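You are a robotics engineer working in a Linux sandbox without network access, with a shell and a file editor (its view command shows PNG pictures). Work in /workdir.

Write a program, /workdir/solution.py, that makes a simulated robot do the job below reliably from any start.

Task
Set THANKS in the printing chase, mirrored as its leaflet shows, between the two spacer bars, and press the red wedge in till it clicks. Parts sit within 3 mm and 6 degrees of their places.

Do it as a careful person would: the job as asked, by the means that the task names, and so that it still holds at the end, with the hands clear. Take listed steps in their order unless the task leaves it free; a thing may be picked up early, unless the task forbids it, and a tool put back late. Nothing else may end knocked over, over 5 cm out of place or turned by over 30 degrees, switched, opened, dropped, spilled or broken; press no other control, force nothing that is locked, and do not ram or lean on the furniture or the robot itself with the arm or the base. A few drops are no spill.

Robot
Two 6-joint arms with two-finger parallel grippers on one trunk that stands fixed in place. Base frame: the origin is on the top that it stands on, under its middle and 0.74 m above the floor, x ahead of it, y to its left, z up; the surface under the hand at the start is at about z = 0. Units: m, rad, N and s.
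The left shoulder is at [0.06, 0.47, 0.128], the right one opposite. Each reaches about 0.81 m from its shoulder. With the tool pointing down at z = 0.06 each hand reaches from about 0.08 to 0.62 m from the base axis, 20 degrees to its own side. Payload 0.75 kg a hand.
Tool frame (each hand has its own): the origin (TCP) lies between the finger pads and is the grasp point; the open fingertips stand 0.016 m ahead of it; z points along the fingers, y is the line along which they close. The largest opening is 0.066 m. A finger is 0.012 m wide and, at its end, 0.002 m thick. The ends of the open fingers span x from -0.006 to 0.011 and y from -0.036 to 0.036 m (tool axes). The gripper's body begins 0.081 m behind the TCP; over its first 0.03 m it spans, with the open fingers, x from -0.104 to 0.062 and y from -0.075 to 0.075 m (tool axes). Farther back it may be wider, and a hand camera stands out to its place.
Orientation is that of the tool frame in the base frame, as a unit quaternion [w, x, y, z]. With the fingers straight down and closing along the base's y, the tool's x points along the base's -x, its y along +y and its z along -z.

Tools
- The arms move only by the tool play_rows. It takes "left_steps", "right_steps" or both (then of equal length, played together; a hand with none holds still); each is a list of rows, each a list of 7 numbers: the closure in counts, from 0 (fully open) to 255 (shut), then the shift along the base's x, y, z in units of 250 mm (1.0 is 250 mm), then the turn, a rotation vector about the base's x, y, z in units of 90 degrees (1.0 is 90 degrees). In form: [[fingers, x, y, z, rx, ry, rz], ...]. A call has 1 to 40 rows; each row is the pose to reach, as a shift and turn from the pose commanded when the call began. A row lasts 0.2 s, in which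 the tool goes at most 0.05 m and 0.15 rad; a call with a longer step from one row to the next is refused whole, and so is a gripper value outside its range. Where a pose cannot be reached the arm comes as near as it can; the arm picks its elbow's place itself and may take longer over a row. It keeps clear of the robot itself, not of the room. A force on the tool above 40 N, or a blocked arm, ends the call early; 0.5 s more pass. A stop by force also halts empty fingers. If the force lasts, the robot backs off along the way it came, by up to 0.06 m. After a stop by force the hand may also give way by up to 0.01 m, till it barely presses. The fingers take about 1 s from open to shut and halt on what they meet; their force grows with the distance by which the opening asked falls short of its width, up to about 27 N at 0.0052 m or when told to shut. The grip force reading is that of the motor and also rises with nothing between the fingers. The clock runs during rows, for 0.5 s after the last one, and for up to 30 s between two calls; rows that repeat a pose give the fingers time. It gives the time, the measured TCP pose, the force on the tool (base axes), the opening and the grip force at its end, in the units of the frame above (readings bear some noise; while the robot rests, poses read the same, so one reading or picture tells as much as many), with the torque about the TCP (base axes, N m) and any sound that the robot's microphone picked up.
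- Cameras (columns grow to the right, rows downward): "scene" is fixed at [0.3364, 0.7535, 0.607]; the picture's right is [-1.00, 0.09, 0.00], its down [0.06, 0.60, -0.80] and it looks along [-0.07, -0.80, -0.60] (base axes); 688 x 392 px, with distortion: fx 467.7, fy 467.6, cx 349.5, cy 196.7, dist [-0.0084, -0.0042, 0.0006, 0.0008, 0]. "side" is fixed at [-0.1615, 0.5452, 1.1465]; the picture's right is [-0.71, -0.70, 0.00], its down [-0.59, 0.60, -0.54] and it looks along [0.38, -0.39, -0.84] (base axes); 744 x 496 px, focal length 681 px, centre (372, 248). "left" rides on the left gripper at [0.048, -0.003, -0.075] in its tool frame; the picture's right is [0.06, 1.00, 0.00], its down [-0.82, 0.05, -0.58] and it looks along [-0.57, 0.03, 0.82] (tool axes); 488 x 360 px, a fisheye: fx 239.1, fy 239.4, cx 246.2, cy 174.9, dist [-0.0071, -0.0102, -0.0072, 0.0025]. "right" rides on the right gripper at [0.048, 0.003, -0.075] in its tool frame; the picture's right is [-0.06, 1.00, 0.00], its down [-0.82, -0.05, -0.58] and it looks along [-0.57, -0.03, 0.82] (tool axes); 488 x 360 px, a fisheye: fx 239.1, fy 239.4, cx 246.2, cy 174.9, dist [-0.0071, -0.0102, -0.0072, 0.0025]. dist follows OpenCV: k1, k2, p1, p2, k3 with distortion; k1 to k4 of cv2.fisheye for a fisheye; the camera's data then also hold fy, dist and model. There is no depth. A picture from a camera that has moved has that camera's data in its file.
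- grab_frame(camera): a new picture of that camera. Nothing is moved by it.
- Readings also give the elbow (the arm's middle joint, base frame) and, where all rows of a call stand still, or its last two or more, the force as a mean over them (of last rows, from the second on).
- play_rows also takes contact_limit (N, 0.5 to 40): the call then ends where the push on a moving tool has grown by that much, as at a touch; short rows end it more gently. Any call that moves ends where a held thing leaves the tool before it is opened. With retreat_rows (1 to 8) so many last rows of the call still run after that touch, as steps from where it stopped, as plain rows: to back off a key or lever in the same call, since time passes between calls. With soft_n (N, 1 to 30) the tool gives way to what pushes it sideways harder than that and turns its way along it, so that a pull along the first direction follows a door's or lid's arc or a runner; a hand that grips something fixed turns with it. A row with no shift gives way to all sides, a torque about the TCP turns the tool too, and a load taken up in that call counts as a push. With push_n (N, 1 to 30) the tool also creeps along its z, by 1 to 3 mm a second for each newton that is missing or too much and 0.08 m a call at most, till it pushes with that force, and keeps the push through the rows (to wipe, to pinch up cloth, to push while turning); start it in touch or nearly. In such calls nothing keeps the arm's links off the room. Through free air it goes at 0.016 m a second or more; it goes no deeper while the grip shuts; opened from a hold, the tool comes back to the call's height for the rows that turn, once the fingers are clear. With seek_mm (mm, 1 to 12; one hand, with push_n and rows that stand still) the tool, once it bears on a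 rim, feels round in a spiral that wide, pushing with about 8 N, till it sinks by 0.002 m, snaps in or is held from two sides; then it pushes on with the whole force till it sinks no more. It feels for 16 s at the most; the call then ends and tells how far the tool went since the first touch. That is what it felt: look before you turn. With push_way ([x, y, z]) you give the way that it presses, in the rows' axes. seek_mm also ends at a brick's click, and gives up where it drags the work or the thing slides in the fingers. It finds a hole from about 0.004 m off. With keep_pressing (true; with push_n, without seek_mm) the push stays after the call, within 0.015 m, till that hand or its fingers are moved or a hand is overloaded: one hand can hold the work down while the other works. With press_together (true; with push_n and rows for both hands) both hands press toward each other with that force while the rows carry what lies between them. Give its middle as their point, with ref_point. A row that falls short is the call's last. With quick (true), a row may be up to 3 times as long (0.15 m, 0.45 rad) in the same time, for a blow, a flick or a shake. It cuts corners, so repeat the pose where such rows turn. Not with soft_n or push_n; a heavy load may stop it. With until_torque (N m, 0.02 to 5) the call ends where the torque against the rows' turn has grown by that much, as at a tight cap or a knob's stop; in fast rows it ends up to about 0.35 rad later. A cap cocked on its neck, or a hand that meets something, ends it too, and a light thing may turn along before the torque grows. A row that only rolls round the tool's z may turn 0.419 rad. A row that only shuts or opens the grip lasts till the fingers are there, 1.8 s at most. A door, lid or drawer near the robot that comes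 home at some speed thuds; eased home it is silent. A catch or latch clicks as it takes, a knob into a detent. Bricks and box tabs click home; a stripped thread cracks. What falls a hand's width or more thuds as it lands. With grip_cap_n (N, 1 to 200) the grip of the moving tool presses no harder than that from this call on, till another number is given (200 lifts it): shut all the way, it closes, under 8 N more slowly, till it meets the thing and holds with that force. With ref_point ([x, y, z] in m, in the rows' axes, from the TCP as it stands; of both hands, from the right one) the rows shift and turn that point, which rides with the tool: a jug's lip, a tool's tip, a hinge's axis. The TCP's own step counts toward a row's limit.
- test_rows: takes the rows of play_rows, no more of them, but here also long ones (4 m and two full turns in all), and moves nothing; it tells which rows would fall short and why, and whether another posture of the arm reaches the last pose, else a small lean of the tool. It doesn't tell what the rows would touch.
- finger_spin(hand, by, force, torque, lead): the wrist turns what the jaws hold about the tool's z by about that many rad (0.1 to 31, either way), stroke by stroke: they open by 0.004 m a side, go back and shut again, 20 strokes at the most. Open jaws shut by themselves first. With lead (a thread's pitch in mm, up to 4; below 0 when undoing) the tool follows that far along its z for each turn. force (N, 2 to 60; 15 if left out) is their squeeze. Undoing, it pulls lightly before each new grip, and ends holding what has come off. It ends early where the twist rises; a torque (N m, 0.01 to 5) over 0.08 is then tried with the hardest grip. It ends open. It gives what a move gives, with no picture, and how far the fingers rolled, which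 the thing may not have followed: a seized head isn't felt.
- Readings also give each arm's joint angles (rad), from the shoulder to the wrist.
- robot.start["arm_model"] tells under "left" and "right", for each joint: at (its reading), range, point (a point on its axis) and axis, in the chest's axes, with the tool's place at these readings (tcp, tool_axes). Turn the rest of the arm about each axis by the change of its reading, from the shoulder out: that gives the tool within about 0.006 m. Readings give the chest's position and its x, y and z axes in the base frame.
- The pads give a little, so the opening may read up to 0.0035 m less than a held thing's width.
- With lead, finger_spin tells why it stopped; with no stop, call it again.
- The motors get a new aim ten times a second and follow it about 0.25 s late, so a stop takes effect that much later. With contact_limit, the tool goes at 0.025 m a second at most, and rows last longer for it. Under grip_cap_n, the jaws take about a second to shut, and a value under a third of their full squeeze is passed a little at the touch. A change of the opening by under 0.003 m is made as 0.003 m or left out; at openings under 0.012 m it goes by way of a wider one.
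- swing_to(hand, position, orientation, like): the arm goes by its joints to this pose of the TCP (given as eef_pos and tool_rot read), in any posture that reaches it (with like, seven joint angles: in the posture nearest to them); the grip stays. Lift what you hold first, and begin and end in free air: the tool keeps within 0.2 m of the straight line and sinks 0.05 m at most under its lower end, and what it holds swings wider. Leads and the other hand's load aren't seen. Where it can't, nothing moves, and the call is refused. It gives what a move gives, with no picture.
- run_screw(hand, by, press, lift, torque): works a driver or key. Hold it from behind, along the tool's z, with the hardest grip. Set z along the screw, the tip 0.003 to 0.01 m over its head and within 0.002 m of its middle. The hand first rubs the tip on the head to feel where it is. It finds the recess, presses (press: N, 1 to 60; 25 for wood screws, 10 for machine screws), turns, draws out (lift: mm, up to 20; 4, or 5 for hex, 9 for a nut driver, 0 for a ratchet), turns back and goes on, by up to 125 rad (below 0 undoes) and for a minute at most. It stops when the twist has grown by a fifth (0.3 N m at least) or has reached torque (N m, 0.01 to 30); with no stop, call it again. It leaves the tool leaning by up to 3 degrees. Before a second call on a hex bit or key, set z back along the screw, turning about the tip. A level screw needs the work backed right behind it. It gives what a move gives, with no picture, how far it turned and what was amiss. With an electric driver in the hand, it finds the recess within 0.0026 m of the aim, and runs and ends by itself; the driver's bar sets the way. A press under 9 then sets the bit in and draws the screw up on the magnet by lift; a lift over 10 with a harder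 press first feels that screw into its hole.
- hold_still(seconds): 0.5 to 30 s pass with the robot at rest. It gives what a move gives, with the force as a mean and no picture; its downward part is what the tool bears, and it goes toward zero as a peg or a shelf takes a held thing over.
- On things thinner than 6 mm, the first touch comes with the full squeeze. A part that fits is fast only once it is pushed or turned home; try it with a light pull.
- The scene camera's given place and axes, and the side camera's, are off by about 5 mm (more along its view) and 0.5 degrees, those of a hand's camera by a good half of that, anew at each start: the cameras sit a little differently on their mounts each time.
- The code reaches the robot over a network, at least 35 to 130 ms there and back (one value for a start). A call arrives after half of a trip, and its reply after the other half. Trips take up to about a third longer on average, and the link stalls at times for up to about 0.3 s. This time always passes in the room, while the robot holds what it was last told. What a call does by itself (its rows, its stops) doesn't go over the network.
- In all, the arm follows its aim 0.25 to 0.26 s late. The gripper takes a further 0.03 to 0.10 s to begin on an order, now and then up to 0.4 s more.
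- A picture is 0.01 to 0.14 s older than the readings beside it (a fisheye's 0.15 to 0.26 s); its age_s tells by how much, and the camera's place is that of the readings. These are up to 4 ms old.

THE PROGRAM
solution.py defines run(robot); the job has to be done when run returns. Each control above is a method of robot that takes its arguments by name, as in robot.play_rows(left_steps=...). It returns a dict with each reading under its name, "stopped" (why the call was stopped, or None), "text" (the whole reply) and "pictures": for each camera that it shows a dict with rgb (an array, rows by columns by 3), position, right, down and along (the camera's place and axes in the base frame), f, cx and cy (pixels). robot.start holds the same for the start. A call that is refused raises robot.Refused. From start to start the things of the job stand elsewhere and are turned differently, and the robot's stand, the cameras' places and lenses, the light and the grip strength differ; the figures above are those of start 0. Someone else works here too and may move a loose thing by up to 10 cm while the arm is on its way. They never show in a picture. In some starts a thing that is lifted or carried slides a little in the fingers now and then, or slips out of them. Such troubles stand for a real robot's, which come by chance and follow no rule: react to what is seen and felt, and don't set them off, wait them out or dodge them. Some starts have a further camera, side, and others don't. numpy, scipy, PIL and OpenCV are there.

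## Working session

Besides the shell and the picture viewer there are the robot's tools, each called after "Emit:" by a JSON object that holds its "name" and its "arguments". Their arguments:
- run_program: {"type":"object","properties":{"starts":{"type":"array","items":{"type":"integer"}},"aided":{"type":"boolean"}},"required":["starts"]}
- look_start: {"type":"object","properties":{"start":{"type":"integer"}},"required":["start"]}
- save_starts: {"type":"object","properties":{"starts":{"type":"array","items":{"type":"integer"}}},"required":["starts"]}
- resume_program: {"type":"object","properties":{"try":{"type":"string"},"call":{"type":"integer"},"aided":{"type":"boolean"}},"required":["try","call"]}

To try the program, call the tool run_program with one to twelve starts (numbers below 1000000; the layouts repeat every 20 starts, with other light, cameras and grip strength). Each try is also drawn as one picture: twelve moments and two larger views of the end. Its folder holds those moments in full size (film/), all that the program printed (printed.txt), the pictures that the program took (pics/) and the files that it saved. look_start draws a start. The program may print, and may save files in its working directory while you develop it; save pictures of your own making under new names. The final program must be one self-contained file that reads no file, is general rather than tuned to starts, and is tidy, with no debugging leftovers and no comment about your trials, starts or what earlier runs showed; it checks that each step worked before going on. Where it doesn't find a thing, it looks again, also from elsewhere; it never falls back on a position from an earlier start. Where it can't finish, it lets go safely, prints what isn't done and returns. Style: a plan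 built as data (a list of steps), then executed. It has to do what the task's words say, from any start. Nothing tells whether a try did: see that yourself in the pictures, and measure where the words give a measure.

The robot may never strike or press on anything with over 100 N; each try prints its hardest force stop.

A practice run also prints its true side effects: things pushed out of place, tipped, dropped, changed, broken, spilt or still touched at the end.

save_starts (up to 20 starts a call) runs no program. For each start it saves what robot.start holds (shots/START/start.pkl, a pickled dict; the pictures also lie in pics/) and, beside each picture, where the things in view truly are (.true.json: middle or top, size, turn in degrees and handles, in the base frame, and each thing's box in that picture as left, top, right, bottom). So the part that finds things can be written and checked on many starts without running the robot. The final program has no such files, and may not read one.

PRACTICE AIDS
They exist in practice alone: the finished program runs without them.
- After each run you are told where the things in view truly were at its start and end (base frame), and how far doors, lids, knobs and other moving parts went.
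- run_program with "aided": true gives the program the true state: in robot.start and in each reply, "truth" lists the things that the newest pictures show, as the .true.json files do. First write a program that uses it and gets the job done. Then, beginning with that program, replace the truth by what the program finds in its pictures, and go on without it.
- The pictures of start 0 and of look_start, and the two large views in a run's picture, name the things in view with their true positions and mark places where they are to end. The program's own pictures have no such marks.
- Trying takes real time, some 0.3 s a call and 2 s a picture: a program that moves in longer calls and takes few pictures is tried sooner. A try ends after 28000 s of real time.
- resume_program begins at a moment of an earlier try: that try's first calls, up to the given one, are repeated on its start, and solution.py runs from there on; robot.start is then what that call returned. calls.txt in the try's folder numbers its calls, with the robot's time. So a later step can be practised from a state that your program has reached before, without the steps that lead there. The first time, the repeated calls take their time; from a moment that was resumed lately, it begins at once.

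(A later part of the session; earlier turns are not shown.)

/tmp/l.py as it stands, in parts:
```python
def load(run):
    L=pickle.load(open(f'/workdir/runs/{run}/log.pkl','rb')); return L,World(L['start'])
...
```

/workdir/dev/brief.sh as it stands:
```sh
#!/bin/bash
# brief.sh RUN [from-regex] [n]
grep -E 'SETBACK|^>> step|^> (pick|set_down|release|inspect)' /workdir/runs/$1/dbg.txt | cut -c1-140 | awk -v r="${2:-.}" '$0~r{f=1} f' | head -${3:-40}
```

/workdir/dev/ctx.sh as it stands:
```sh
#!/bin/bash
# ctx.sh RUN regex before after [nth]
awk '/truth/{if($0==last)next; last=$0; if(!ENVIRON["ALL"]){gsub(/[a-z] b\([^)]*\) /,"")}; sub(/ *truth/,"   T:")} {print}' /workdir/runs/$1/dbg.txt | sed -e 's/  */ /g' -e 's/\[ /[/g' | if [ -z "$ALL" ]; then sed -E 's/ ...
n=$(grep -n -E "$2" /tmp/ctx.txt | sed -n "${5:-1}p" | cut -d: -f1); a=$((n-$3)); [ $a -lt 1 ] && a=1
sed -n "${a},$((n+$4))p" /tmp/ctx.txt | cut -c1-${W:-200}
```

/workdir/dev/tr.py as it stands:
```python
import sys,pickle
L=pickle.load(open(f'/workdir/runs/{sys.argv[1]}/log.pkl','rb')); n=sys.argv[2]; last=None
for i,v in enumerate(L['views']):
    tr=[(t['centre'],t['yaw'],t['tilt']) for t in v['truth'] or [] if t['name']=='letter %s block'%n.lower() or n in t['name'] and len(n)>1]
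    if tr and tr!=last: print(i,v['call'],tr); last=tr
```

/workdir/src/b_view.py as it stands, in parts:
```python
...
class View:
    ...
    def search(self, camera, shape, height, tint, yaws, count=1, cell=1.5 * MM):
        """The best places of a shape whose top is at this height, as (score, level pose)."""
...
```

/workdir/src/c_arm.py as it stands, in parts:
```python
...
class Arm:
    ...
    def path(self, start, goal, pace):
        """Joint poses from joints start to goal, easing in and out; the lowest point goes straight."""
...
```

Emit:
{"name": "run_program", "arguments": {"starts": [14,18,21,22,23,26,28,30], "aided": true}}

```text
start 14: the program ran to its end; ended at 1913 s after 1423 calls; force stops 0; side effects: none; picture: runs/035_start14/film.png
truly, at the start (base frame, m): letter s block middle [0.34, 0.221, 0.016], turned -92.0 degrees; letter k block middle [0.269, 0.221, 0.016], turned -87.0 degrees; letter n block middle [0.398, 0.164, 0.016], turned 22.0 degrees; letter a block middle [0.411, 0.221, 0.016], turned -88.0 degrees; letter h block middle [0.401, 0.091, 0.016], turned 179.0 degrees; letter t block middle [0.213, -0.037, 0.012], turned -133.0 degrees; spacer bar middle [0.346, -0.254, 0.012], turned 4.0 degrees; spacer bar middle [0.349, -0.3, 0.012], turned 4.0 degrees; locking wedge middle [0.352, -0.348, 0.021], turned 4.0 degrees; letter r block middle [0.34, 0.099, 0.016], turned -94.0 degrees; printing chase middle [0.34, -0.09, 0.01], turned -90.0 degrees; letter e block middle [0.269, 0.16, 0.016], turned -94.0 degrees; type tray middle [0.34, 0.16, 0.006], turned -90.0 degrees; spacer tray middle [0.349, -0.302, 0.006], turned -86.0 degrees; type leaflet middle [0.601, -0.079, 0.133], turned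 -95.0 degrees; folded cream t-shirt middle [0.305, -0.555, 0.031], turned -89.0 degrees
truly, at the end (base frame, m): letter s block middle [0.351, -0.016, 0.024], turned -90.0 degrees; letter k block middle [0.351, -0.044, 0.024], turned -90.0 degrees; letter n block middle [0.351, -0.075, 0.024], turned 90.0 degrees; letter a block middle [0.351, -0.104, 0.024], turned -90.0 degrees; letter h block middle [0.351, -0.134, 0.024], turned -90.0 degrees; letter t block middle [0.351, -0.163, 0.024], turned -90.0 degrees; spacer bar middle [0.378, -0.09, 0.02], turned 90.0 degrees; spacer bar middle [0.324, -0.09, 0.02], turned 90.0 degrees; locking wedge middle [0.306, -0.09, 0.029], turned 90.0 degrees; spacer tray middle [0.349, -0.302, 0.006], turned -86.0 degrees; letter e block middle [0.269, 0.16, 0.016], turned -94.0 degrees; type tray middle [0.34, 0.16, 0.006], turned -90.0 degrees; folded cream t-shirt middle [0.305, -0.555, 0.031], turned -89.0 degrees; folded cream t-shirt middle [0.315, -0.551, 0.01], turned -91.0 degrees; letter r block middle [0.34, 0.099, 0.016], turned -94.0 degrees; printing chase middle [0.34, -0.09, 0.01], turned -90.0 degrees
set K: K slipped out of the right hand
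set K: K slipped out of the right hand
set K: K slipped out of the right hand
set K: K is not where it was
set K: K could not be taken the right way
set K: K is not where it was
set K: K is not where it was
set K: K is not where it was
set K: K slipped out of the left hand
Done.

start 18: the program ran to its end; ended at 1037 s after 602 calls; force stops 0; side effects: none; picture: runs/035_start18/film.png
truly, at the start (base frame, m): letter s block middle [0.34, 0.221, 0.016], turned -92.0 degrees; letter k block middle [0.282, 0.22, 0.016], turned -154.0 degrees; letter n block middle [0.397, 0.146, 0.016], turned -80.0 degrees; letter a block middle [0.411, 0.221, 0.016], turned -88.0 degrees; letter h block middle [0.34, 0.16, 0.016], turned -87.0 degrees; letter t block middle [0.269, 0.099, 0.016], turned -88.0 degrees; spacer bar middle [0.341, -0.293, 0.012], turned 0.0 degrees; spacer bar middle [0.341, -0.339, 0.012], turned 0.0 degrees; locking wedge middle [0.341, -0.387, 0.021], turned 0.0 degrees; letter r block middle [0.34, 0.099, 0.016], turned -94.0 degrees; type tray middle [0.34, 0.16, 0.006], turned -90.0 degrees; letter e block middle [0.269, 0.16, 0.016], turned -94.0 degrees; printing chase middle [0.34, -0.09, 0.01], turned -90.0 degrees; spacer tray middle [0.341, -0.341, 0.006], turned -90.0 degrees; type leaflet middle [0.614, -0.095, 0.133], turned -94.0 degrees; truffle tray middle [0.607, -0.206, 0.566], turned -90.0 degrees
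truly, at the end (base frame, m): letter s block middle [0.351, -0.016, 0.024], turned -90.0 degrees; letter k block middle [0.351, -0.044, 0.024], turned -90.0 degrees; letter n block middle [0.351, -0.075, 0.024], turned -90.0 degrees; letter a block middle [0.351, -0.104, 0.024], turned -90.0 degrees; letter h block middle [0.351, -0.134, 0.024], turned -90.0 degrees; letter t block middle [0.351, -0.162, 0.024], turned -90.0 degrees; spacer bar middle [0.378, -0.09, 0.02], turned 90.0 degrees; spacer bar middle [0.324, -0.09, 0.02], turned 90.0 degrees; locking wedge middle [0.306, -0.09, 0.029], turned 90.0 degrees; spacer tray middle [0.341, -0.341, 0.006], turned -90.0 degrees; letter e block middle [0.269, 0.16, 0.016], turned -94.0 degrees; type tray middle [0.34, 0.16, 0.006], turned -90.0 degrees; folded cream t-shirt middle [0.305, -0.555, 0.031], turned -89.0 degrees; folded cream t-shirt middle [0.315, -0.551, 0.01], turned -91.0 degrees; letter r block middle [0.34, 0.099, 0.016], turned -94.0 degrees; printing chase middle [0.34, -0.09, 0.01], turned -90.0 degrees
set A: not seen in place: A
set T: T is not where it was
set T: T slipped out of the right hand
set the near bar: bar slipped out of the right hand
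set the near bar: bar did not go in
Done.

start 21: the program ran to its end; ended at 863 s after 453 calls; force stops 0; side effects: none; picture: runs/035_start21/film.png
truly, at the start (base frame, m): letter s block middle [0.335, 0.308, 0.016], turned -107.0 degrees; letter k block middle [0.278, 0.333, 0.016], turned -97.0 degrees; letter n block middle [0.326, 0.253, 0.016], turned -106.0 degrees; letter a block middle [0.42, 0.252, 0.016], turned -176.0 degrees; letter h block middle [0.397, 0.18, 0.016], turned -92.0 degrees; letter t block middle [0.196, 0.059, 0.012], turned -158.0 degrees; spacer bar middle [0.338, -0.161, 0.012], turned -3.0 degrees; spacer bar middle [0.336, -0.207, 0.012], turned -3.0 degrees; locking wedge middle [0.333, -0.255, 0.021], turned -3.0 degrees; letter r block middle [0.34, 0.199, 0.016], turned -94.0 degrees; type tray middle [0.34, 0.26, 0.006], turned -90.0 degrees; letter e block middle [0.269, 0.26, 0.016], turned -94.0 degrees; printing chase middle [0.34, 0.01, 0.01], turned -90.0 degrees; spacer tray middle [0.335, -0.209, 0.006], turned -93.0 degrees; type leaflet middle [0.6, 0.036, 0.133], turned -82.0 degrees; folded cream t-shirt middle [0.305, -0.455, 0.031], turned -89.0 degrees
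truly, at the end (base frame, m): letter s block middle [0.348, 0.084, 0.024], turned -90.0 degrees; letter k block middle [0.349, 0.056, 0.024], turned -90.0 degrees; letter n block middle [0.348, 0.025, 0.024], turned -90.0 degrees; letter a block middle [0.349, -0.004, 0.024], turned -90.0 degrees; letter h block middle [0.349, -0.033, 0.024], turned -90.0 degrees; letter t block middle [0.349, -0.061, 0.024], turned -90.0 degrees; spacer bar middle [0.376, 0.01, 0.02], turned 90.0 degrees; spacer bar middle [0.326, -0.109, 0.007], turned 1.0 degrees; locking wedge middle [0.333, -0.255, 0.021], turned -3.0 degrees; letter e block middle [0.269, 0.26, 0.016], turned -94.0 degrees; folded cream t-shirt middle [0.305, -0.455, 0.031], turned -89.0 degrees; folded cream t-shirt middle [0.315, -0.451, 0.01], turned -91.0 degrees; type tray middle [0.34, 0.26, 0.006], turned -90.0 degrees; letter r block middle [0.34, 0.199, 0.016], turned -94.0 degrees; spacer tray middle [0.335, -0.209, 0.006], turned -93.0 degrees; printing chase middle [0.34, 0.01, 0.01], turned -90.0 degrees
set N: N slipped out of the left hand
set the near bar: bar is not where it was
set the near bar: bar is not where it was
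set the near bar: bar slipped out of the right hand
set the near bar: bar was missed
set the near bar: bar is not where it was
set the near bar: bar was missed
set the near bar: bar was missed
set the near bar: bar was missed
set the near bar: bar was missed
set the near bar: bar was missed
set the near bar: bar was missed
set the near bar: bar was missed
Not done: set the near bar; check the loose forme; press the wedge in; check the locked forme

start 22: the program ran to its end; ended at 775 s after 436 calls; force stops 0; side effects: none; picture: runs/035_start22/film.png
truly, at the start (base frame, m): letter s block middle [0.34, 0.321, 0.016], turned -92.0 degrees; letter k block middle [0.269, 0.321, 0.016], turned -87.0 degrees; letter n block middle [0.402, 0.214, 0.016], turned 30.0 degrees; letter a block middle [0.401, 0.298, 0.016], turned -22.0 degrees; letter h block middle [0.34, 0.26, 0.016], turned -87.0 degrees; letter t block middle [0.269, 0.199, 0.016], turned -88.0 degrees; spacer bar middle [0.344, -0.181, 0.012], turned -5.0 degrees; spacer bar middle [0.34, -0.227, 0.012], turned -5.0 degrees; locking wedge middle [0.336, -0.275, 0.021], turned -5.0 degrees; printing chase middle [0.34, 0.01, 0.01], turned -90.0 degrees; letter r block middle [0.34, 0.199, 0.016], turned -94.0 degrees; spacer tray middle [0.34, -0.229, 0.006], turned -95.0 degrees; letter e block middle [0.269, 0.26, 0.016], turned -94.0 degrees; type tray middle [0.34, 0.26, 0.006], turned -90.0 degrees; type leaflet middle [0.61, -0.015, 0.133], turned -92.0 degrees; folded cream t-shirt middle [0.305, -0.455, 0.031], turned -89.0 degrees
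truly, at the end (base frame, m): letter s block middle [0.351, 0.084, 0.024], turned -90.0 degrees; letter k block middle [0.351, 0.056, 0.024], turned -90.0 degrees; letter n block middle [0.351, 0.025, 0.024], turned 90.0 degrees; letter a block middle [0.351, -0.004, 0.024], turned -90.0 degrees; letter h block middle [0.351, -0.033, 0.024], turned -90.0 degrees; letter t block middle [0.351, -0.061, 0.024], turned -90.0 degrees; spacer bar middle [0.378, 0.011, 0.02], turned 90.0 degrees; spacer bar middle [0.324, 0.01, 0.02], turned 90.0 degrees; locking wedge middle [0.306, 0.01, 0.029], turned 90.0 degrees; letter e block middle [0.269, 0.26, 0.016], turned -94.0 degrees; folded cream t-shirt middle [0.305, -0.455, 0.031], turned -89.0 degrees; folded cream t-shirt middle [0.315, -0.451, 0.01], turned -91.0 degrees; type tray middle [0.34, 0.26, 0.006], turned -90.0 degrees; spacer tray middle [0.34, -0.229, 0.006], turned -95.0 degrees; letter r block middle [0.34, 0.199, 0.016], turned -94.0 degrees; printing chase middle [0.34, 0.01, 0.01], turned -90.0 degrees
set T: T slipped out of the left hand
set T: T slipped out of the right hand
Done.

start 23: the program ran to its end; ended at 955 s after 517 calls; force stops 0; side effects: none; picture: runs/035_start23/film.png
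truly, at the start (base frame, m): letter s block middle [0.432, 0.138, 0.012], turned 179.0 degrees; letter k block middle [0.253, 0.311, 0.016], turned -85.0 degrees; letter n block middle [0.412, 0.22, 0.016], turned 138.0 degrees; letter a block middle [0.348, 0.317, 0.016], turned 106.0 degrees; letter h block middle [0.413, 0.317, 0.016], turned -21.0 degrees; letter t block middle [0.269, 0.199, 0.016], turned -88.0 degrees; spacer bar middle [0.326, -0.158, 0.012], turned -7.0 degrees; spacer bar middle [0.32, -0.204, 0.012], turned -7.0 degrees; locking wedge middle [0.315, -0.252, 0.021], turned -7.0 degrees; spacer tray middle [0.32, -0.206, 0.006], turned -97.0 degrees; printing chase middle [0.34, 0.01, 0.01], turned -90.0 degrees; letter r block middle [0.34, 0.199, 0.016], turned -94.0 degrees; letter e block middle [0.269, 0.26, 0.016], turned -94.0 degrees; type tray middle [0.34, 0.26, 0.006], turned -90.0 degrees; type leaflet middle [0.6, -0.023, 0.133], turned -93.0 degrees; folded cream t-shirt middle [0.305, -0.455, 0.031], turned -89.0 degrees
truly, at the end (base frame, m): letter s block middle [0.35, 0.084, 0.024], turned 90.0 degrees; letter k block middle [0.35, 0.056, 0.024], turned -90.0 degrees; letter n block middle [0.351, 0.025, 0.024], turned 90.0 degrees; letter a block middle [0.351, -0.004, 0.024], turned -90.0 degrees; letter h block middle [0.351, -0.033, 0.024], turned -90.0 degrees; letter t block middle [0.351, -0.062, 0.024], turned -90.0 degrees; spacer bar middle [0.378, 0.011, 0.02], turned 90.0 degrees; spacer bar middle [0.324, 0.01, 0.02], turned 90.0 degrees; locking wedge middle [0.306, 0.01, 0.029], turned 90.0 degrees; letter e block middle [0.268, 0.26, 0.016], turned -94.0 degrees; folded cream t-shirt middle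 [0.305, -0.455, 0.031], turned -89.0 degrees; type tray middle [0.339, 0.261, 0.006], turned -90.0 degrees; folded cream t-shirt middle [0.315, -0.451, 0.01], turned -91.0 degrees; letter r block middle [0.339, 0.198, 0.016], turned -94.0 degrees; spacer tray middle [0.32, -0.206, 0.006], turned -97.0 degrees; printing chase middle [0.34, 0.01, 0.01], turned -90.0 degrees
set the far bar: bar slipped out of the right hand
set S: S was missed
set K: K was missed
set N: N slipped out of the left hand
set N: N slipped out of the left hand
set N: N slipped out of the left hand
Done.

start 26: the program ran to its end; ended at 962 s after 550 calls; force stops 0; side effects: none; picture: runs/035_start26/film.png
truly, at the start (base frame, m): letter s block middle [0.328, 0.206, 0.016], turned -90.0 degrees; letter k block middle [0.257, 0.203, 0.016], turned -85.0 degrees; letter n block middle [0.402, 0.133, 0.016], turned -139.0 degrees; letter a block middle [0.399, 0.208, 0.016], turned -86.0 degrees; letter h block middle [0.331, 0.145, 0.016], turned -85.0 degrees; letter t block middle [0.201, -0.03, 0.012], turned 89.0 degrees; spacer bar middle [0.336, -0.288, 0.012], turned -10.0 degrees; spacer bar middle [0.33, -0.319, 0.012], turned -10.0 degrees; locking wedge middle [0.321, -0.367, 0.021], turned -10.0 degrees; printing chase middle [0.34, -0.09, 0.01], turned -90.0 degrees; spacer tray middle [0.33, -0.321, 0.006], turned -100.0 degrees; letter r block middle [0.333, 0.084, 0.016], turned -92.0 degrees; type leaflet middle [0.594, -0.153, 0.133], turned -87.0 degrees; letter e block middle [0.26, 0.142, 0.016], turned -92.0 degrees; type tray middle [0.331, 0.145, 0.006], turned -88.0 degrees; folded cream t-shirt middle [0.305, -0.555, 0.031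], turned -89.0 degrees
truly, at the end (base frame, m): letter s block middle [0.351, -0.016, 0.024], turned -90.0 degrees; letter k block middle [0.351, -0.044, 0.024], turned -90.0 degrees; letter n block middle [0.351, -0.075, 0.024], turned -90.0 degrees; letter a block middle [0.351, -0.104, 0.024], turned -90.0 degrees; letter h block middle [0.351, -0.134, 0.024], turned -90.0 degrees; letter t block middle [0.351, -0.162, 0.024], turned -90.0 degrees; spacer bar middle [0.378, -0.089, 0.02], turned 90.0 degrees; spacer bar middle [0.324, -0.09, 0.02], turned 90.0 degrees; locking wedge middle [0.306, -0.09, 0.029], turned 90.0 degrees; spacer tray middle [0.33, -0.321, 0.006], turned -100.0 degrees; letter e block middle [0.26, 0.142, 0.016], turned -92.0 degrees; folded cream t-shirt middle [0.305, -0.555, 0.031], turned -89.0 degrees; type tray middle [0.331, 0.145, 0.006], turned -88.0 degrees; folded cream t-shirt middle [0.315, -0.551, 0.01], turned -91.0 degrees; printing chase middle [0.34, -0.09, 0.01], turned -90.0 degrees; letter r block middle [0.333, 0.084, 0.016], turned -92.0 degrees
set the far bar: bar slipped out of the right hand
set K: K slipped out of the right hand
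set T: T slipped out of the right hand
set the near bar: bar slipped out of the right hand
Done.

start 28: the program ran to its end; ended at 1222 s after 660 calls; force stops 0; side effects: none; picture: runs/035_start28/film.png
truly, at the start (base frame, m): letter s block middle [0.291, 0.215, 0.016], turned -13.0 degrees; letter k block middle [0.415, 0.103, 0.016], turned 9.0 degrees; letter n block middle [0.405, 0.161, 0.016], turned -91.0 degrees; letter a block middle [0.399, 0.236, 0.016], turned -116.0 degrees; letter h block middle [0.334, 0.16, 0.016], turned -86.0 degrees; letter t block middle [0.264, 0.098, 0.016], turned -87.0 degrees; spacer bar middle [0.344, -0.271, 0.012], turned -2.0 degrees; spacer bar middle [0.342, -0.317, 0.012], turned -2.0 degrees; locking wedge middle [0.354, -0.379, 0.014], turned 178.0 degrees; letter r block middle [0.335, 0.099, 0.016], turned -93.0 degrees; letter e block middle [0.263, 0.159, 0.016], turned -93.0 degrees; type tray middle [0.334, 0.16, 0.006], turned -89.0 degrees; printing chase middle [0.34, -0.09, 0.01], turned -90.0 degrees; spacer tray middle [0.342, -0.319, 0.006], turned -92.0 degrees; type leaflet middle [0.592, -0.017, 0.133], turned -95.0 degrees; truffle tray middle [0.607, -0.206, 0.566], turned -90.0 degrees
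truly, at the end (base frame, m): letter s block middle [0.351, -0.016, 0.024], turned -90.0 degrees; letter k block middle [0.351, -0.044, 0.024], turned -90.0 degrees; letter n block middle [0.351, -0.075, 0.024], turned -90.0 degrees; letter a block middle [0.351, -0.104, 0.024], turned -90.0 degrees; letter h block middle [0.351, -0.134, 0.024], turned -90.0 degrees; letter t block middle [0.351, -0.162, 0.024], turned -90.0 degrees; spacer bar middle [0.378, -0.089, 0.02], turned 90.0 degrees; spacer bar middle [0.324, -0.09, 0.02], turned 90.0 degrees; locking wedge middle [0.306, -0.09, 0.029], turned -91.0 degrees; spacer tray middle [0.342, -0.319, 0.006], turned -92.0 degrees; letter e block middle [0.263, 0.159, 0.016], turned -93.0 degrees; type tray middle [0.334, 0.16, 0.006], turned -89.0 degrees; folded cream t-shirt middle [0.305, -0.555, 0.031], turned -89.0 degrees; folded cream t-shirt middle [0.315, -0.551, 0.01], turned -91.0 degrees; letter r block middle [0.335, 0.099, 0.016], turned -93.0 degrees; printing chase middle [0.34, -0.09, 0.01], turned -90.0 degrees
set K: K slipped out of the left hand
set K: K slipped out of the left hand
set H: H slipped out of the right hand
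set T: T did not go in
press the wedge in: wedge was not found
Done.

start 30: the program ran to its end; ended at 854 s after 483 calls; force stops 0; side effects: none; picture: runs/035_start30/film.png
truly, at the start (base frame, m): letter s block middle [0.336, 0.276, 0.016], turned -91.0 degrees; letter k block middle [0.265, 0.275, 0.016], turned -86.0 degrees; letter n block middle [0.407, 0.216, 0.016], turned -91.0 degrees; letter a block middle [0.407, 0.277, 0.016], turned -87.0 degrees; letter h block middle [0.336, 0.215, 0.016], turned -86.0 degrees; letter t block middle [0.266, 0.153, 0.016], turned -87.0 degrees; spacer bar middle [0.356, -0.232, 0.012], turned -3.0 degrees; spacer bar middle [0.354, -0.278, 0.012], turned -3.0 degrees; locking wedge middle [0.351, -0.326, 0.021], turned -3.0 degrees; letter r block middle [0.337, 0.154, 0.016], turned -93.0 degrees; letter e block middle [0.265, 0.214, 0.016], turned -93.0 degrees; type tray middle [0.336, 0.215, 0.006], turned -89.0 degrees; printing chase middle [0.34, -0.04, 0.01], turned -90.0 degrees; spacer tray middle [0.353, -0.28, 0.006], turned -93.0 degrees; type leaflet middle [0.594, 0.026, 0.133], turned -87.0 degrees; truffle tray middle [0.607, -0.156, 0.566], turned -90.0 degrees
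truly, at the end (base frame, m): letter s block middle [0.351, 0.034, 0.024], turned -90.0 degrees; letter k block middle [0.351, 0.006, 0.024], turned -90.0 degrees; letter n block middle [0.351, -0.025, 0.024], turned -90.0 degrees; letter a block middle [0.351, -0.054, 0.024], turned -90.0 degrees; letter h block middle [0.351, -0.084, 0.024], turned 90.0 degrees; letter t block middle [0.351, -0.112, 0.024], turned -90.0 degrees; spacer bar middle [0.378, -0.039, 0.02], turned 90.0 degrees; spacer bar middle [0.324, -0.04, 0.02], turned 90.0 degrees; locking wedge middle [0.306, -0.04, 0.029], turned 90.0 degrees; letter e block middle [0.265, 0.214, 0.016], turned -93.0 degrees; spacer tray middle [0.353, -0.28, 0.006], turned -93.0 degrees; type tray middle [0.336, 0.215, 0.006], turned -89.0 degrees; folded cream t-shirt middle [0.305, -0.505, 0.031], turned -89.0 degrees; folded cream t-shirt middle [0.315, -0.501, 0.01], turned -91.0 degrees; letter r block middle [0.337, 0.154, 0.016], turned -93.0 degrees; printing chase middle [0.34, -0.04, 0.01], turned -90.0 degrees
set H: H slipped out of the right hand
set the near bar: bar slipped out of the right hand
Done.
```

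```bash
cd /workdir && python - <<'EOF'
import json,glob
for s in range(20):
    seen={}
    for f in glob.glob(f'shots/{s}/pics/*.true.json'):
        d=json.load(open(f))
        for t in (d if isinstance(d,list) else d.get('things',d)):
            seen.setdefault(t['name'],t)
    w=seen.get('locking wedge'); print(s,{k:w[k] for k in w if k in('centre','middle','tilt','yaw')} if w else None, [ (n,t.get('tilt')) for n,t in seen.items() if t.get('tilt',0)>5 and 'leaflet' not in n], seen['letter s block'].get('centre'))
EOF
dev/brief.sh 035_start21 'step 11' 60
```

```text
0 {'centre': [0.44, -0.267, 0.021], 'yaw': 7.0, 'tilt': 0} [] [0.347, 0.294, 0.016]
1 {'centre': [0.333, -0.255, 0.021], 'yaw': -3.0, 'tilt': 0} [] [0.335, 0.308, 0.016]
2 {'centre': [0.336, -0.275, 0.021], 'yaw': -5.0, 'tilt': 0} [] [0.34, 0.321, 0.016]
3 {'centre': [0.315, -0.252, 0.021], 'yaw': -7.0, 'tilt': 0} [] [0.432, 0.138, 0.012]
4 {'centre': [0.349, -0.329, 0.021], 'yaw': 3.0, 'tilt': 0} [] [0.34, 0.271, 0.016]
5 {'centre': [0.367, -0.284, 0.021], 'yaw': 2.0, 'tilt': 0} [] [0.326, 0.309, 0.016]
6 {'centre': [0.321, -0.367, 0.021], 'yaw': -10.0, 'tilt': 0} [] [0.328, 0.206, 0.016]
7 {'centre': [0.321, -0.356, 0.021], 'yaw': -5.0, 'tilt': 0} [] [0.34, 0.221, 0.016]
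8 {'centre': [0.354, -0.379, 0.014], 'yaw': 178.0, 'tilt': 90} [('locking wedge', 90)] [0.291, 0.215, 0.016]
9 {'centre': [0.32, -0.323, 0.021], 'yaw': -3.0, 'tilt': 0} [] [0.34, 0.271, 0.016]
10 {'centre': [0.351, -0.326, 0.021], 'yaw': -3.0, 'tilt': 0} [] [0.336, 0.276, 0.016]
11 {'centre': [0.338, -0.264, 0.021], 'yaw': 1.0, 'tilt': 0} [] [0.334, 0.302, 0.016]
12 {'centre': [0.327, -0.348, 0.021], 'yaw': 3.0, 'tilt': 0} [] [0.34, 0.221, 0.016]
13 {'centre': [0.337, -0.255, 0.021], 'yaw': -1.0, 'tilt': 0} [] [0.404, 0.271, 0.016]
14 {'centre': [0.352, -0.348, 0.021], 'yaw': 4.0, 'tilt': 0} [] [0.34, 0.221, 0.016]
15 {'centre': [0.338, -0.259, 0.021], 'yaw': 0.0, 'tilt': 0} [] [0.43, 0.333, 0.016]
16 {'centre': [0.338, -0.318, 0.021], 'yaw': -2.0, 'tilt': 0} [] [0.34, 0.271, 0.016]
17 {'centre': [0.33, -0.244, 0.021], 'yaw': 0.0, 'tilt': 0} [] [0.331, 0.259, 0.016]
18 {'centre': [0.341, -0.387, 0.021], 'yaw': 0.0, 'tilt': 0} [] [0.34, 0.221, 0.016]
19 {'centre': [0.341, -0.377, 0.021], 'yaw': -2.0, 'tilt': 0} [] [0.34, 0.221, 0.016]
>> step 11 set the near bar call 276
> pick ('bar', '(332.8 -204.7 1.5 y-2.6 t0.0)', 'right', '(-32.4 0.0 25.5 y180.0 t0.0)', 0.026, 0.2)
!! SETBACK bar is not where it was
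>> step 11 set the near bar call 281
> pick ('bar', '(353.6 -207.6 -11.1 y-2.8 t0.2)', 'right', '(32.4 0.0 25.5 y0.0 t0.0)', 0.026, 21.8)
!! SETBACK bar is not where it was
>> step 11 set the near bar call 287
> pick ('bar', '(331.3 -205.5 5.0 y-2.8 t0.3)', 'right', '(-32.4 0.0 25.5 y180.0 t0.0)', 0.026, 0.2)
!! SETBACK-INJECT drop bar
!! SETBACK bar slipped out of the right hand
>> step 11 set the near bar call 301
> pick ('bar', '(319.6 -109.0 0.6 y1.3 t0.1)', 'right', '(-32.4 0.0 25.5 y180.0 t0.0)', 0.021, 7.6)
!! SETBACK bar was missed
>> step 11 set the near bar call 317
> pick ('bar', '(322.6 -108.8 3.9 y3.1 t9.9)', 'right', '(-32.4 0.0 25.5 y180.0 t0.0)', 0.026, 7.3)
!! SETBACK bar is not where it was
>> step 11 set the near bar call 327
> pick ('bar', '(308.5 -107.8 9.3 y1.3 t0.1)', 'right', '(-32.4 0.0 25.5 y180.0 t0.0)', 0.026, 2.3)
!! SETBACK bar was missed
>> step 11 set the near bar call 340
> pick ('bar', '(319.7 -108.3 -1.6 y1.2 t0.2)', 'right', '(-32.4 0.0 25.5 y180.0 t0.0)', 0.021, 13.9)
!! SETBACK bar was missed
>> step 11 set the near bar call 358
> pick ('bar', '(322.7 -108.7 3.6 y3.3 t10.2)', 'right', '(-32.4 0.0 25.5 y180.0 t0.0)', 0.026, 11.3)
!! SETBACK bar was missed
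>> step 11 set the near bar call 378
> pick ('bar', '(319.3 -108.2 -1.3 y1.2 t0.2)', 'right', '(-32.4 0.0 25.5 y180.0 t0.0)', 0.021, 18.3)
!! SETBACK bar was missed
>> step 11 set the near bar call 396
> pick ('bar', '(319.4 -109.2 0.2 y1.2 t0.7)', 'right', '(-32.4 0.0 25.5 y180.0 t0.0)', 0.021, 17.0)
!! SETBACK bar was missed
>> step 11 set the near bar call 414
> pick ('bar', '(319.3 -108.5 -1.0 y1.2 t0.2)', 'right', '(-32.4 0.0 25.5 y180.0 t0.0)', 0.021, 21.4)
!! SETBACK bar was missed
>> step 11 set the near bar call 432
> pick ('bar', '(319.8 -108.4 -1.0 y1.2 t0.1)', 'right', '(-32.4 0.0 25.5 y180.0 t0.0)', 0.021, 23.5)
!! SETBACK bar was missed
```

```bash
cd /workdir && NOT='T:\| v[0-9]' dev/ctx.sh 035_start21 'bar was missed' 14 1 | cut -c1-150; python dev/tr.py 035_start21 'spacer bar' | tail -5;  python dev/tr.py 035_start21 'spacer tray' | tail -2; grep -B12 -m1 'bar was missed' runs/035_start21/dbg.txt | grep ' v[0-9]' | cut -c1-100; python - <<'EOF'
import pickle,cv2,numpy as np
L=pickle.load(open('/workdir/runs/035_start21/log.pkl','rb'))
vs=[v for v in L['views'] if 301<v['call']<326]
print([v['call'] for v in vs])
ims=[v['pic']['rgb'][:,:,::-1] for v in vs[:6]]
while len(ims)%3: ims.append(ims[0]*0)
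cv2.imwrite('/workdir/tmp/a.png',np.vstack([np.hstack(ims[i:i+3]) for i in range(0,len(ims),3)]))
EOF
```

```text
 c302 mv r 13 (322.9 -86.8 125.3 y-90.2 t0.2) err [-0.54 0.09 -0.71] [-0.07 0.18 -0.22] F [-5.7 -7.4 -2. ] w 0.0 
 c303 still 0 {} w 65.6 (323.2 -86.3 125.1 y-89.5 t0.6) [-4.2 -3.4 -1.7]
> locate bar
> pick ('bar', '(319.6 -109.0 0.6 y1.3 t0.1)', 'right', '(-32.4 0.0 25.5 y180.0 t0.0)', 0.021, 7.6)
 c306 still 0 {} w 65.6 (324.6 -85.4 125.8 y-89.5 t0.2) [-1.6 -1.3 0.8]
 c307 mv r 12 (308.5 -96.7 98.7 y-133.5 t0.2) err [2.57 0.95 2.75] [0.09 -0.25 0.63] F [5.2 6.9 -0.3] w 65.6 
 c308 mv r 13 (287.6 -108.9 67.2 y-178.7 t0.3) err [0.34 0.93 1.04] [0.2 -0.11 0.01] F [5.8 6.4 -1.2] w 65.6 
 c310 still 174 {} w 20.8 (286.4 -109.7 66.9 y-178.8 t0.2) [0.6 0.7 -1.3]
 c311 mv r 4 (285.6 -107.8 39.2 y-178.8 t0.2) err [0.2 0.23 -0.12] [-0.25 0.29 -0.06] F [1. 0.3 3.1] w 20.8 
 c313 mv r 3 (285.3 -107.2 31.0 y-178.9 t0.3) err [-0.45 0.77 6.93] [0.28 -0.2 -0.06] F [-0.7 -2. 16.5] w 19.7 
 c314 mv r 2 (285.3 -107.3 31.0 y-178.7 t0.4) err [-0.44 0.67 6.93] [0.12 -0.11 0.23] F [-0.5 -0.7 15.4] w 20.0 
 c315 mv r 2 (285.3 -107.4 31.0 y-178.7 t0.7) err [-0.44 0.58 6.93] [0.24 -0.22 0. ] F [-1.4 -0.6 16.2] w 20.0 
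 c316 mv r 2 (285.2 -107.5 31.0 y-178.7 t0.7) err [-0.54 0.48 6.93] [0.44 -0.37 0.09] F [-1.2 -2. 16. ] w 20.3 
 c317 still 174 {} w 20.3 (285.2 -107.5 31.0 y-178.7 t0.7) [-1.2 -1.9 15.3]
!! SETBACK bar was missed
>> step 11 set the near bar call 317
59 276 [([0.378, 0.01, 0.022], 90.0, 20), ([0.336, -0.207, 0.012], -3.0, 0)]
64 304 [([0.378, 0.01, 0.022], 90.0, 20), ([0.326, -0.109, 0.007], 1.0, 90)]
67 322 [([0.377, 0.01, 0.021], 90.0, 19), ([0.326, -0.109, 0.007], 1.0, 90)]
71 345 [([0.377, 0.01, 0.021], 90.0, 18), ([0.326, -0.109, 0.007], 1.0, 90)]
74 363 [([0.376, 0.01, 0.02], 90.0, 0), ([0.326, -0.109, 0.007], 1.0, 90)]
0 4 [([0.335, -0.209, 0.006], -93.0, 0)]
   c309 v65 bar 1.00/148 (317.9 -99.4 7.0 y1.2 t90.0)
   c312 v66 bar 0.91/146 (318.4 -106.8 2.5 y1.1 t0.6)
   c312 v66 bar 1.00/148 (318.1 -99.3 7.3 y1.2 t90.0)
   c312 v66 bar 1.00/148 (318.1 -99.3 6.7 y1.2 t90.0)
[304, 309, 312, 322]
```

View /workdir/tmp/a.png

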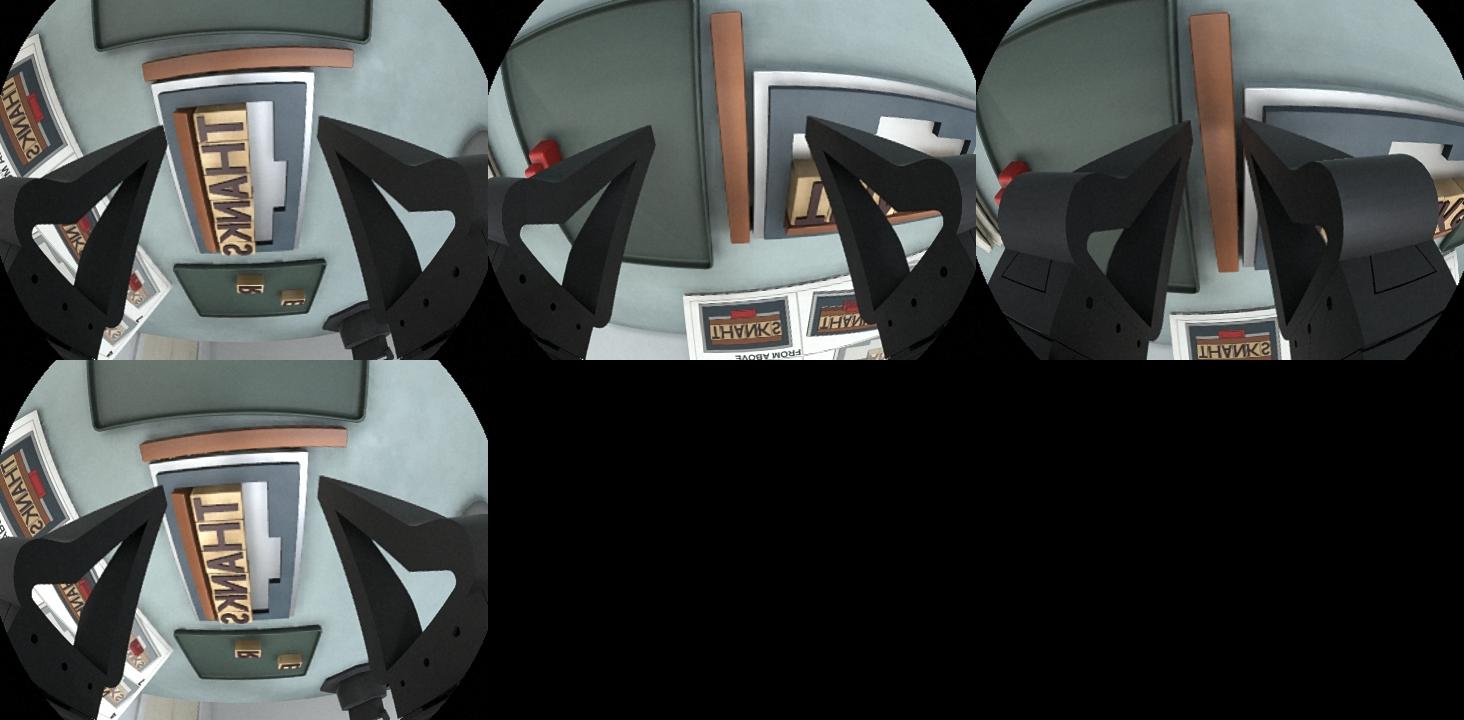

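```bash
cd /workdir && for r in runs/0{28,29,3}*; do n=$(grep '   truth' $r/dbg.txt | grep -cE 'spa\(3[5-9] -?[0-9] 2[0-9] y-?[0-9]+ t(1[0-9]|2[0-9]|[3-9][0-9])\)'); echo -n "$(basename $r):$n "; done; echo; ALL=1 W=230 dev/ctx.sh 035_start21 'spa\(3[5-9] -?[0-9] 2[0-9] y-?[0-9]+ t(1[0-9]|2[0-9])\)' 12 26 | grep -v ' v[0-9]' | sed 's/chase.*//'
```

```text
028_start1:6 028_start2:1 028_start5:0 028_start6:0 028_start7:8 028_start8:1 029_start1:1 029_start10:0 029_start11:1 029_start12:0 029_start13:2 029_start14:7 029_start15:0 029_start16:7 029_start2:0 029_start3:0 030_start14:0 031_start0:0 031_start14:0 031_start17:0 031_start18:0 031_start19:0 031_start4:0 031_start6:0 031_start9:0 032_start0:0 032_start14:3 032_start17:0 032_start18:0 032_start19:0 032_start4:11 033_start5:0 033_start7:0 034_start5:0 034_start7:14 034_start9:0 035_start14:0 035_start18:0 035_start21:6 035_start22:7 035_start23:1 035_start26:1 035_start28:0 035_start30:0 
 c267 mv r 2 (340.8 -55.8 49.6 y-89.7 t0.5) err [0.69 -2.43 -1.51] [-0.36 0.4 -0.45] F [2.3 -0.1 -3. ] w 38.9 HELD T d [7 -2 -1] tilt 0 est 1
 T: s b(8 74 24 y-90 t0) k b(9 46 24 y-90 t0) n b(8 15 24 y-90 t0) a b(10 -14 24 y-90 t0) h b(9 -43 24 y-90 t0) t b(9 -71 28 y-90 t0) spa(38 1 20 y90 t0) 
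 c268 mv r 3 (341.8 -56.0 44.9 y-89.4 t0.2) err [1.67 -1.12 1.26] [-0.26 0. -0.13] F [1.4 0.6 3.1] w 38.9 HELD T d [7 -1 0] tilt 0 est 0
 T: s b(8 74 24 y-90 t0) k b(9 46 24 y-90 t0) n b(8 15 24 y-90 t0) a b(10 -14 24 y-90 t0) h b(9 -43 24 y-90 t0) t b(8 -72 26 y-90 t0) spa(38 1 20 y90 t0) 
 c269 mv r 1 (340.2 -56.1 43.6 y-89.5 t0.6) err [0.07 -1.25 -0.03] [-0.26 0.4 -0.08] F [-2. -3.4 1. ] w 38.9 HELD T d [8 -2 -1] tilt 0 est 1
 T: s b(8 74 24 y-90 t0) k b(9 46 24 y-90 t0) n b(8 15 24 y-90 t0) a b(10 -14 24 y-90 t0) h b(9 -43 24 y-90 t0) t b(9 -73 25 y-90 t1) spa(38 1 20 y90 t0) 
 c271 mv r 2 (341.7 -57.1 42.4 y-89.4 t1.1) err [-3.55 -0.76 -1.53] [-0.4 0.3 0.15] F [-7.9 -8.6 0.3] w 38.9 HELD T d [7 -2 -1] tilt 1 est 1
 T: s b(8 74 24 y-90 t0) k b(9 46 24 y-90 t0) n b(8 15 24 y-90 t0) a b(10 -14 24 y-90 t0) h b(9 -43 24 y-90 t0) t b(9 -72 25 y-90 t0) spa(38 1 20 y90 t4) 
 c272 mv r 2 (341.9 -56.1 42.8 y-89.1 t1.0) err [-3.27 0.25 -1.14] [-0.3 0.63 0.12] F [-0.5 0.6 -2.3] w 38.9 HELD T d [7 -2 -1] tilt 0 est 1
> release (8.8 -71.0 14.9 y-89.9 t0.7)
 T: s b(8 74 24 y-90 t0) k b(9 46 24 y-90 t0) n b(8 15 24 y-90 t0) a b(9 -14 24 y-90 t0) h b(9 -43 24 y-90 t0) t b(9 -72 24 y-90 t0) spa(38 1 21 y90 t14) 
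 c273 still 85 {} w 43.5 (341.0 -53.9 45.6 y-89.1 t0.6) [-1.4 1.5 -1.4]
 T: s b(8 74 24 y-90 t0) k b(9 46 24 y-90 t0) n b(8 15 24 y-90 t0) a b(9 -14 24 y-90 t0) h b(9 -43 24 y-90 t0) t b(9 -72 24 y-90 t0) spa(38 0 22 y90 t20) 
 c274 mv r 3 (344.1 -58.2 62.4 y-89.4 t0.8) err [3.05 -4.26 -3.62] [-0.56 0.05 -0.33] F [-0.2 0.3 -4.2] w 43.7 
 c275 still 0 {} w 65.9 (344.4 -57.8 64.5 y-89.4 t0.6) [1.8 2.7 -3.2]
>> step 11 set the near bar call 276
> locate bar
> locate bar
> pick ('bar', '(332.8 -204.7 1.5 y-2.6 t0.0)', 'right', '(-32.4 0.0 25.5 y180.0 t0.0)', 0.026, 0.2)
 c278 still 0 {} w 65.9 (344.6 -57.5 64.8 y-89.4 t0.7) [0.5 2.3 -2.6]
 c279 mv r 13 (324.1 -130.6 68.5 y-136.2 t0.1) err [1.62 -0.26 2.57] [0.09 -0.42 -0.2 ] F [4.3 5.7 -0.9] w 65.9 
 c280 mv r 13 (300.0 -201.0 68.6 y177.3 t0.3) err [-0.44 2.18 1.51] [0.25 -0.04 -0.08] F [5. 5.8 0.2] w 65.9 
!! SETBACK bar is not where it was
>> step 11 set the near bar call 281
> locate bar
> locate bar
> pick ('bar', '(353.6 -207.6 -11.1 y-2.8 t0.2)', 'right', '(32.4 0.0 25.5 y0.0 t0.0)', 0.026, 21.8)
 c283 still 0 {} w 65.9 (299.8 -201.3 70.6 y177.3 t0.3) [4.2 5.7 -1.4]
 c284 mv r 25 (328.1 -208.0 62.7 y-93.0 t0.2) err [-1.92 -2.77 -3.63] [-0.39 0.3 -0.27] F [-4.2 -3.1 0. ] w 65.9 
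 c285 mv r 25 (385.2 -209.8 61.1 y-2.8 t0.2) err [-0.65 -0.62 -0.87] [-0.16 0.35 -0.05] F [-5.7 -4.4 -1.7] w 65.9 
 c286 mv r 1 (387.6 -207.6 56.4 y-2.6 t0.4) err [1.82 1.63 1.86] [0.3 -0.1 0.19] F [1.8 2. 1.3] w 65.9 grep: runs/030_start14/dbg.txt: No such file or directory
```

```bash
cd /workdir && cat > dev/tilt.py <<'EOF'
import re,sys,glob,os
for d in sorted(glob.glob('/workdir/runs/*')):
    if os.path.basename(d)[:3]<sys.argv[1] or not os.path.exists(d+'/dbg.txt'): continue
    step=None; out=[]; last=0; act=''
    for l in open(d+'/dbg.txt'):
        if l.startswith('>> step'): step=l.split()[2]
        elif l.startswith('> '): act=l.split()[1]
        m=re.search(r'spa\(3[4-9] -?\d 2\d y-?\d+ t(\d+)\)',l) if 'truth' in l else None
        if m:
            t=int(m.group(1))
            if (t>=6)!=(last>=6) or t>=6 and abs(t-last)>5: out.append(f'{step}/{act}:{t}')
            last=t
    if out: print(os.path.basename(d),' '.join(out))
EOF
python dev/tilt.py 019
```

```text
019_start2 7/release:13 7/release:0
019_start5 5/release:6 5/release:0
028_start1 9/release:12 9/release:21 10/insert:0 10/release:9 10/release:0
028_start2 6/release:6 6/release:0 8/release:11 8/release:0
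028_start5 8/release:9 8/release:0
028_start7 7/insert:10 7/release:18 7/release:26 8/insert:6 8/release:4 10/insert:6 10/release:13 10/release:0
028_start8 8/release:7 8/release:0 9/pick:14 9/pick:0
029_start1 6/release:17 6/release:0 8/release:6 8/release:0
029_start11 6/release:11 6/release:0
029_start13 6/release:11 6/release:0 9/insert:8 9/release:0 10/release:30 10/release:0
029_start14 6/release:19 7/insert:0
029_start16 9/release:11 9/release:0 10/release:19 11/insert:0
032_start14 7/insert:10 7/release:29
032_start4 10/insert:7 10/release:25 11/insert:17 11/insert:0
033_start7 6/release:6 6/release:0
034_start7 6/insert:6 6/release:0 8/release:6 8/release:0 9/insert:9 9/release:16 9/release:25 10/insert:0 10/release:21 11/insert:0
034_start9 10/release:6 10/release:0
035_start18 7/release:8 7/release:0
035_start21 6/release:8 6/release:0 10/release:14 10/release:20 11/pick:0
035_start22 5/insert:6 5/release:23 5/release:0 9/release:22 10/insert:0
035_start23 8/release:17 8/release:0
035_start26 10/release:15 10/release:0
035_start28 10/insert:6 10/release:0
```

```bash
cd /workdir && dev/brief.sh 035_start23 'step 4' 26; NOT='T:' dev/ctx.sh 035_start23 'S was missed' 19 1 | cut -c1-140;  NOT='T:' dev/ctx.sh 035_start23 'K was missed' 19 1 | cut -c1-140; python dev/tr.py 035_start23 S | head -5; python dev/tr.py 035_start23 K | head -5
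```

```text
>> step 4 set the far bar call 54
> pick ('bar', '(323.5 -150.5 2.2 y-5.7 t0.1)', 'right', '(-32.4 0.0 25.5 y180.0 t0.0)', 0.026, 0.3)
!! SETBACK-INJECT drop bar
!! SETBACK bar slipped out of the right hand
>> step 4 set the far bar call 72
> pick ('bar', '(328.2 -150.5 -2.6 y175.7 t0.0)', 'right', '(32.4 0.0 25.5 y0.0 t0.0)', 0.026, 0.3)
> release (39.4 -1.3 16.1 y-89.9 t0.2)
>> step 5 set S call 106
> pick ('S', '(423.5 143.3 1.1 y-179.8 t0.0)', 'left', '(-3.6 0.0 29.5 y0.0 t0.0)', 0.052, 0.2)
!! SETBACK S was missed
>> step 5 set S call 151
> pick ('S', '(424.7 141.4 -1.2 y0.3 t0.1)', 'left', '(-0.4 0.0 29.5 y180.0 t0.0)', 0.052, 2.6)
> release (10.5 73.7 17.0 y-90.0 t0.3)
>> step 6 set K call 183
> pick ('K', '(241.0 313.8 6.6 y-84.1 t0.0)', 'left', '(3.6 0.0 29.5 y180.0 t0.0)', 0.052, 0.2)
!! SETBACK K was missed
>> step 6 set K call 195
> pick ('K', '(241.9 313.6 4.9 y-84.5 t0.0)', 'left', '(3.6 0.0 29.5 y180.0 t0.0)', 0.052, 2.2)
> release (9.8 45.3 16.4 y-91.0 t0.1)
>> step 7 set N call 225
> pick ('N', '(402.3 224.9 4.0 y-41.2 t0.0)', 'left', '(3.6 0.0 29.5 y180.0 t0.0)', 0.052, 0.0)
!! SETBACK-INJECT drop N
!! SETBACK N slipped out of the left hand
>> step 7 set N call 240
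> pick ('N', '(401.9 223.0 4.0 y-40.6 t0.1)', 'left', '(3.6 0.0 29.5 y180.0 t0.0)', 0.052, 0.0)
!! SETBACK-INJECT drop N
 c137 v37 S 0.98/148 (423.5 143.3 1.1 y-179.8 t0.0)
> locate S
> pick ('S', '(423.5 143.3 1.1 y-179.8 t0.0)', 'left', '(-3.6 0.0 29.5 y0.0 t0.0)', 0.052, 0.2)
 c139 still 0 {} w 65.9 (367.6 129.6 167.3 y89.6 t0.4) [-5.2 4.8 -1.9]
 c140 mv l 13 (333.2 135.8 121.7 y135.2 t0.4) err [3.24 -0.66 2.76] [-0.24 -0.58 0.29] F [6.4 -6.4 0.6] w 65.9 
 c141 mv l 13 (424.2 143.7 67.9 y179.8 t0.1) err [-2.94 0.35 -2.69] [0.06 0. -0.45] F [-6.7 5.8 -0.1] w 65.9 
 c142 v38 S 1.00/160 (423.6 143.1 1.1 y-179.9 t0.1)
 c142 v38 S 1.00/160 (423.5 143.1 1.1 y-179.9 t0.1)
 c142 v38 S 1.00/160 (423.6 143.1 0.7 y-179.9 t0.2)
 c143 still 54 {} w 52.1 (424.4 143.6 67.5 y-179.9 t0.1) [-6.2 5.3 0. ]
 c144 mv l 3 (427.8 141.7 46.1 y-179.8 t0.1) err [0.52 -1.37 0.87] [-0.11 -0.12 0.13] F [-0.9 -0.4 2.1] w 52.1 
 c145 v39 S 1.00/160 (423.8 143.2 1.3 y-179.9 t0.1)
 c145 v39 S 1.00/160 (423.8 143.2 1.0 y-179.9 t0.2)
 c146 mv l 1 (429.0 143.2 46.1 y-179.5 t0.1) err [1.42 -0.03 1.62] [-0.02 0.1 0.24] F [3.6 -4.1 -0.1] w 52.1 
 c147 mv l 1 (429.3 142.8 46.2 y-179.4 t0.3) err [1.73 -0.43 1.69] [-0.11 -0.12 0.11] F [5.4 -3.5 -1.4] w 52.1 
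 c148 mv l 1 (428.5 143.1 46.2 y-179.4 t0.2) err [0.93 -0.13 1.72] [-0.01 -0.31 0.49] F [1.8 -1.3 -1.3] w 52.1 
 c149 mv l 4 (427.6 142.9 30.9 y-179.9 t0.3) err [0.11 -0.3 0.38] [0.08 0.17 0.03] F [0.5 -1.1 2.2] w 52.1 
 c150 still 255 {} w 42.0 (427.2 143.5 29.5 y180.0 t0.6) [-2.1 1.8 3. ]
 c151 still 54 {} w 51.9 (427.9 143.1 28.9 y179.9 t0.2) [3. -1.6 2.3]
!! SETBACK S was missed
>> step 5 set S call 151
>> step 6 set K call 183
> locate K
> locate K
> pick ('K', '(241.0 313.8 6.6 y-84.1 t0.0)', 'left', '(3.6 0.0 29.5 y180.0 t0.0)', 0.052, 0.2)
 c185 still 0 {} w 65.9 (344.6 88.2 67.4 y90.7 t0.8) [-0.1 -1.1 -3.5]
 c186 mv l 16 (242.3 307.6 78.5 y95.3 t0.7) err [0.98 -2.65 2.41] [-0.53 -0.38 -0.65] F [3.9 -5.2 0. ] w 65.9 
 c187 v46 K 0.90/188 (242.1 313.9 4.2 y-84.5 t0.1)
 c187 v46 K 0.90/188 (242.2 313.9 4.2 y-84.5 t0.1)
 c187 v46 K 0.90/188 (242.2 313.9 4.5 y-84.5 t0.2)
 c188 still 54 {} w 51.9 (241.8 307.0 79.0 y95.5 t0.8) [2.4 -3.8 0.8]
 c189 mv l 4 (241.8 309.1 47.6 y95.7 t0.4) err [-0.78 -1.05 -1.44] [0.18 0.15 0.17] F [-0.3 -0.7 2.9] w 51.9 
 c190 v47 K 0.83/188 (242.4 314.0 3.8 y-84.3 t0.1)
 c190 v47 K 0.83/188 (242.4 314.1 3.8 y-84.3 t0.1)
 c190 v47 K 0.83/188 (242.4 314.0 4.1 y-84.3 t0.2)
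 c191 mv l 3 (241.4 310.6 32.9 y95.5 t0.9) err [-1.39 0.26 -0.67] [0.25 0.32 -0.18] F [-0.2 -1.1 2.9] w 51.9 
 c192 mv l 1 (242.8 310.8 36.7 y96.0 t0.3) err [-0.07 0.47 3.2 ] [-0.09 -0.31 0.22] F [2.6 -3.8 -1.3] w 51.9 
 c193 mv l 1 (242.0 311.7 32.6 y95.8 t0.2) err [-0.84 1.33 -0.95] [0.12 0.35 -0.16] F [-0.7 -0.7 2.7] w 51.9 
 c194 mv l 1 (240.6 313.0 31.4 y95.8 t0.8) err [-2.24 2.65 -2.11] [0.47 0.35 0. ] F [-2.7 3.9 -0.2] w 51.9 
 c195 still 54 {} w 51.9 (240.7 312.8 31.5 y95.8 t0.8) [-3.7 4.1 0.5]
!! SETBACK K was missed
>> step 6 set K call 195
0 4 [([0.432, 0.138, 0.012], 179.0, 0)]
40 156 [([0.432, 0.137, 0.012], 179.0, 0)]
43 173 [([0.343, 0.079, 0.058], 89.0, 2)]
44 175 [([0.343, 0.076, 0.037], 89.0, 1)]
45 183 [([0.35, 0.083, 0.024], 90.0, 0)]
0 4 [([0.253, 0.311, 0.016], -85.0, 0)]
40 156 [([0.254, 0.311, 0.016], -86.0, 0)]
43 173 [([0.253, 0.311, 0.016], -86.0, 0)]
51 213 [([0.344, 0.049, 0.057], -90.0, 0)]
52 217 [([0.342, 0.049, 0.032], -90.0, 0)]
```

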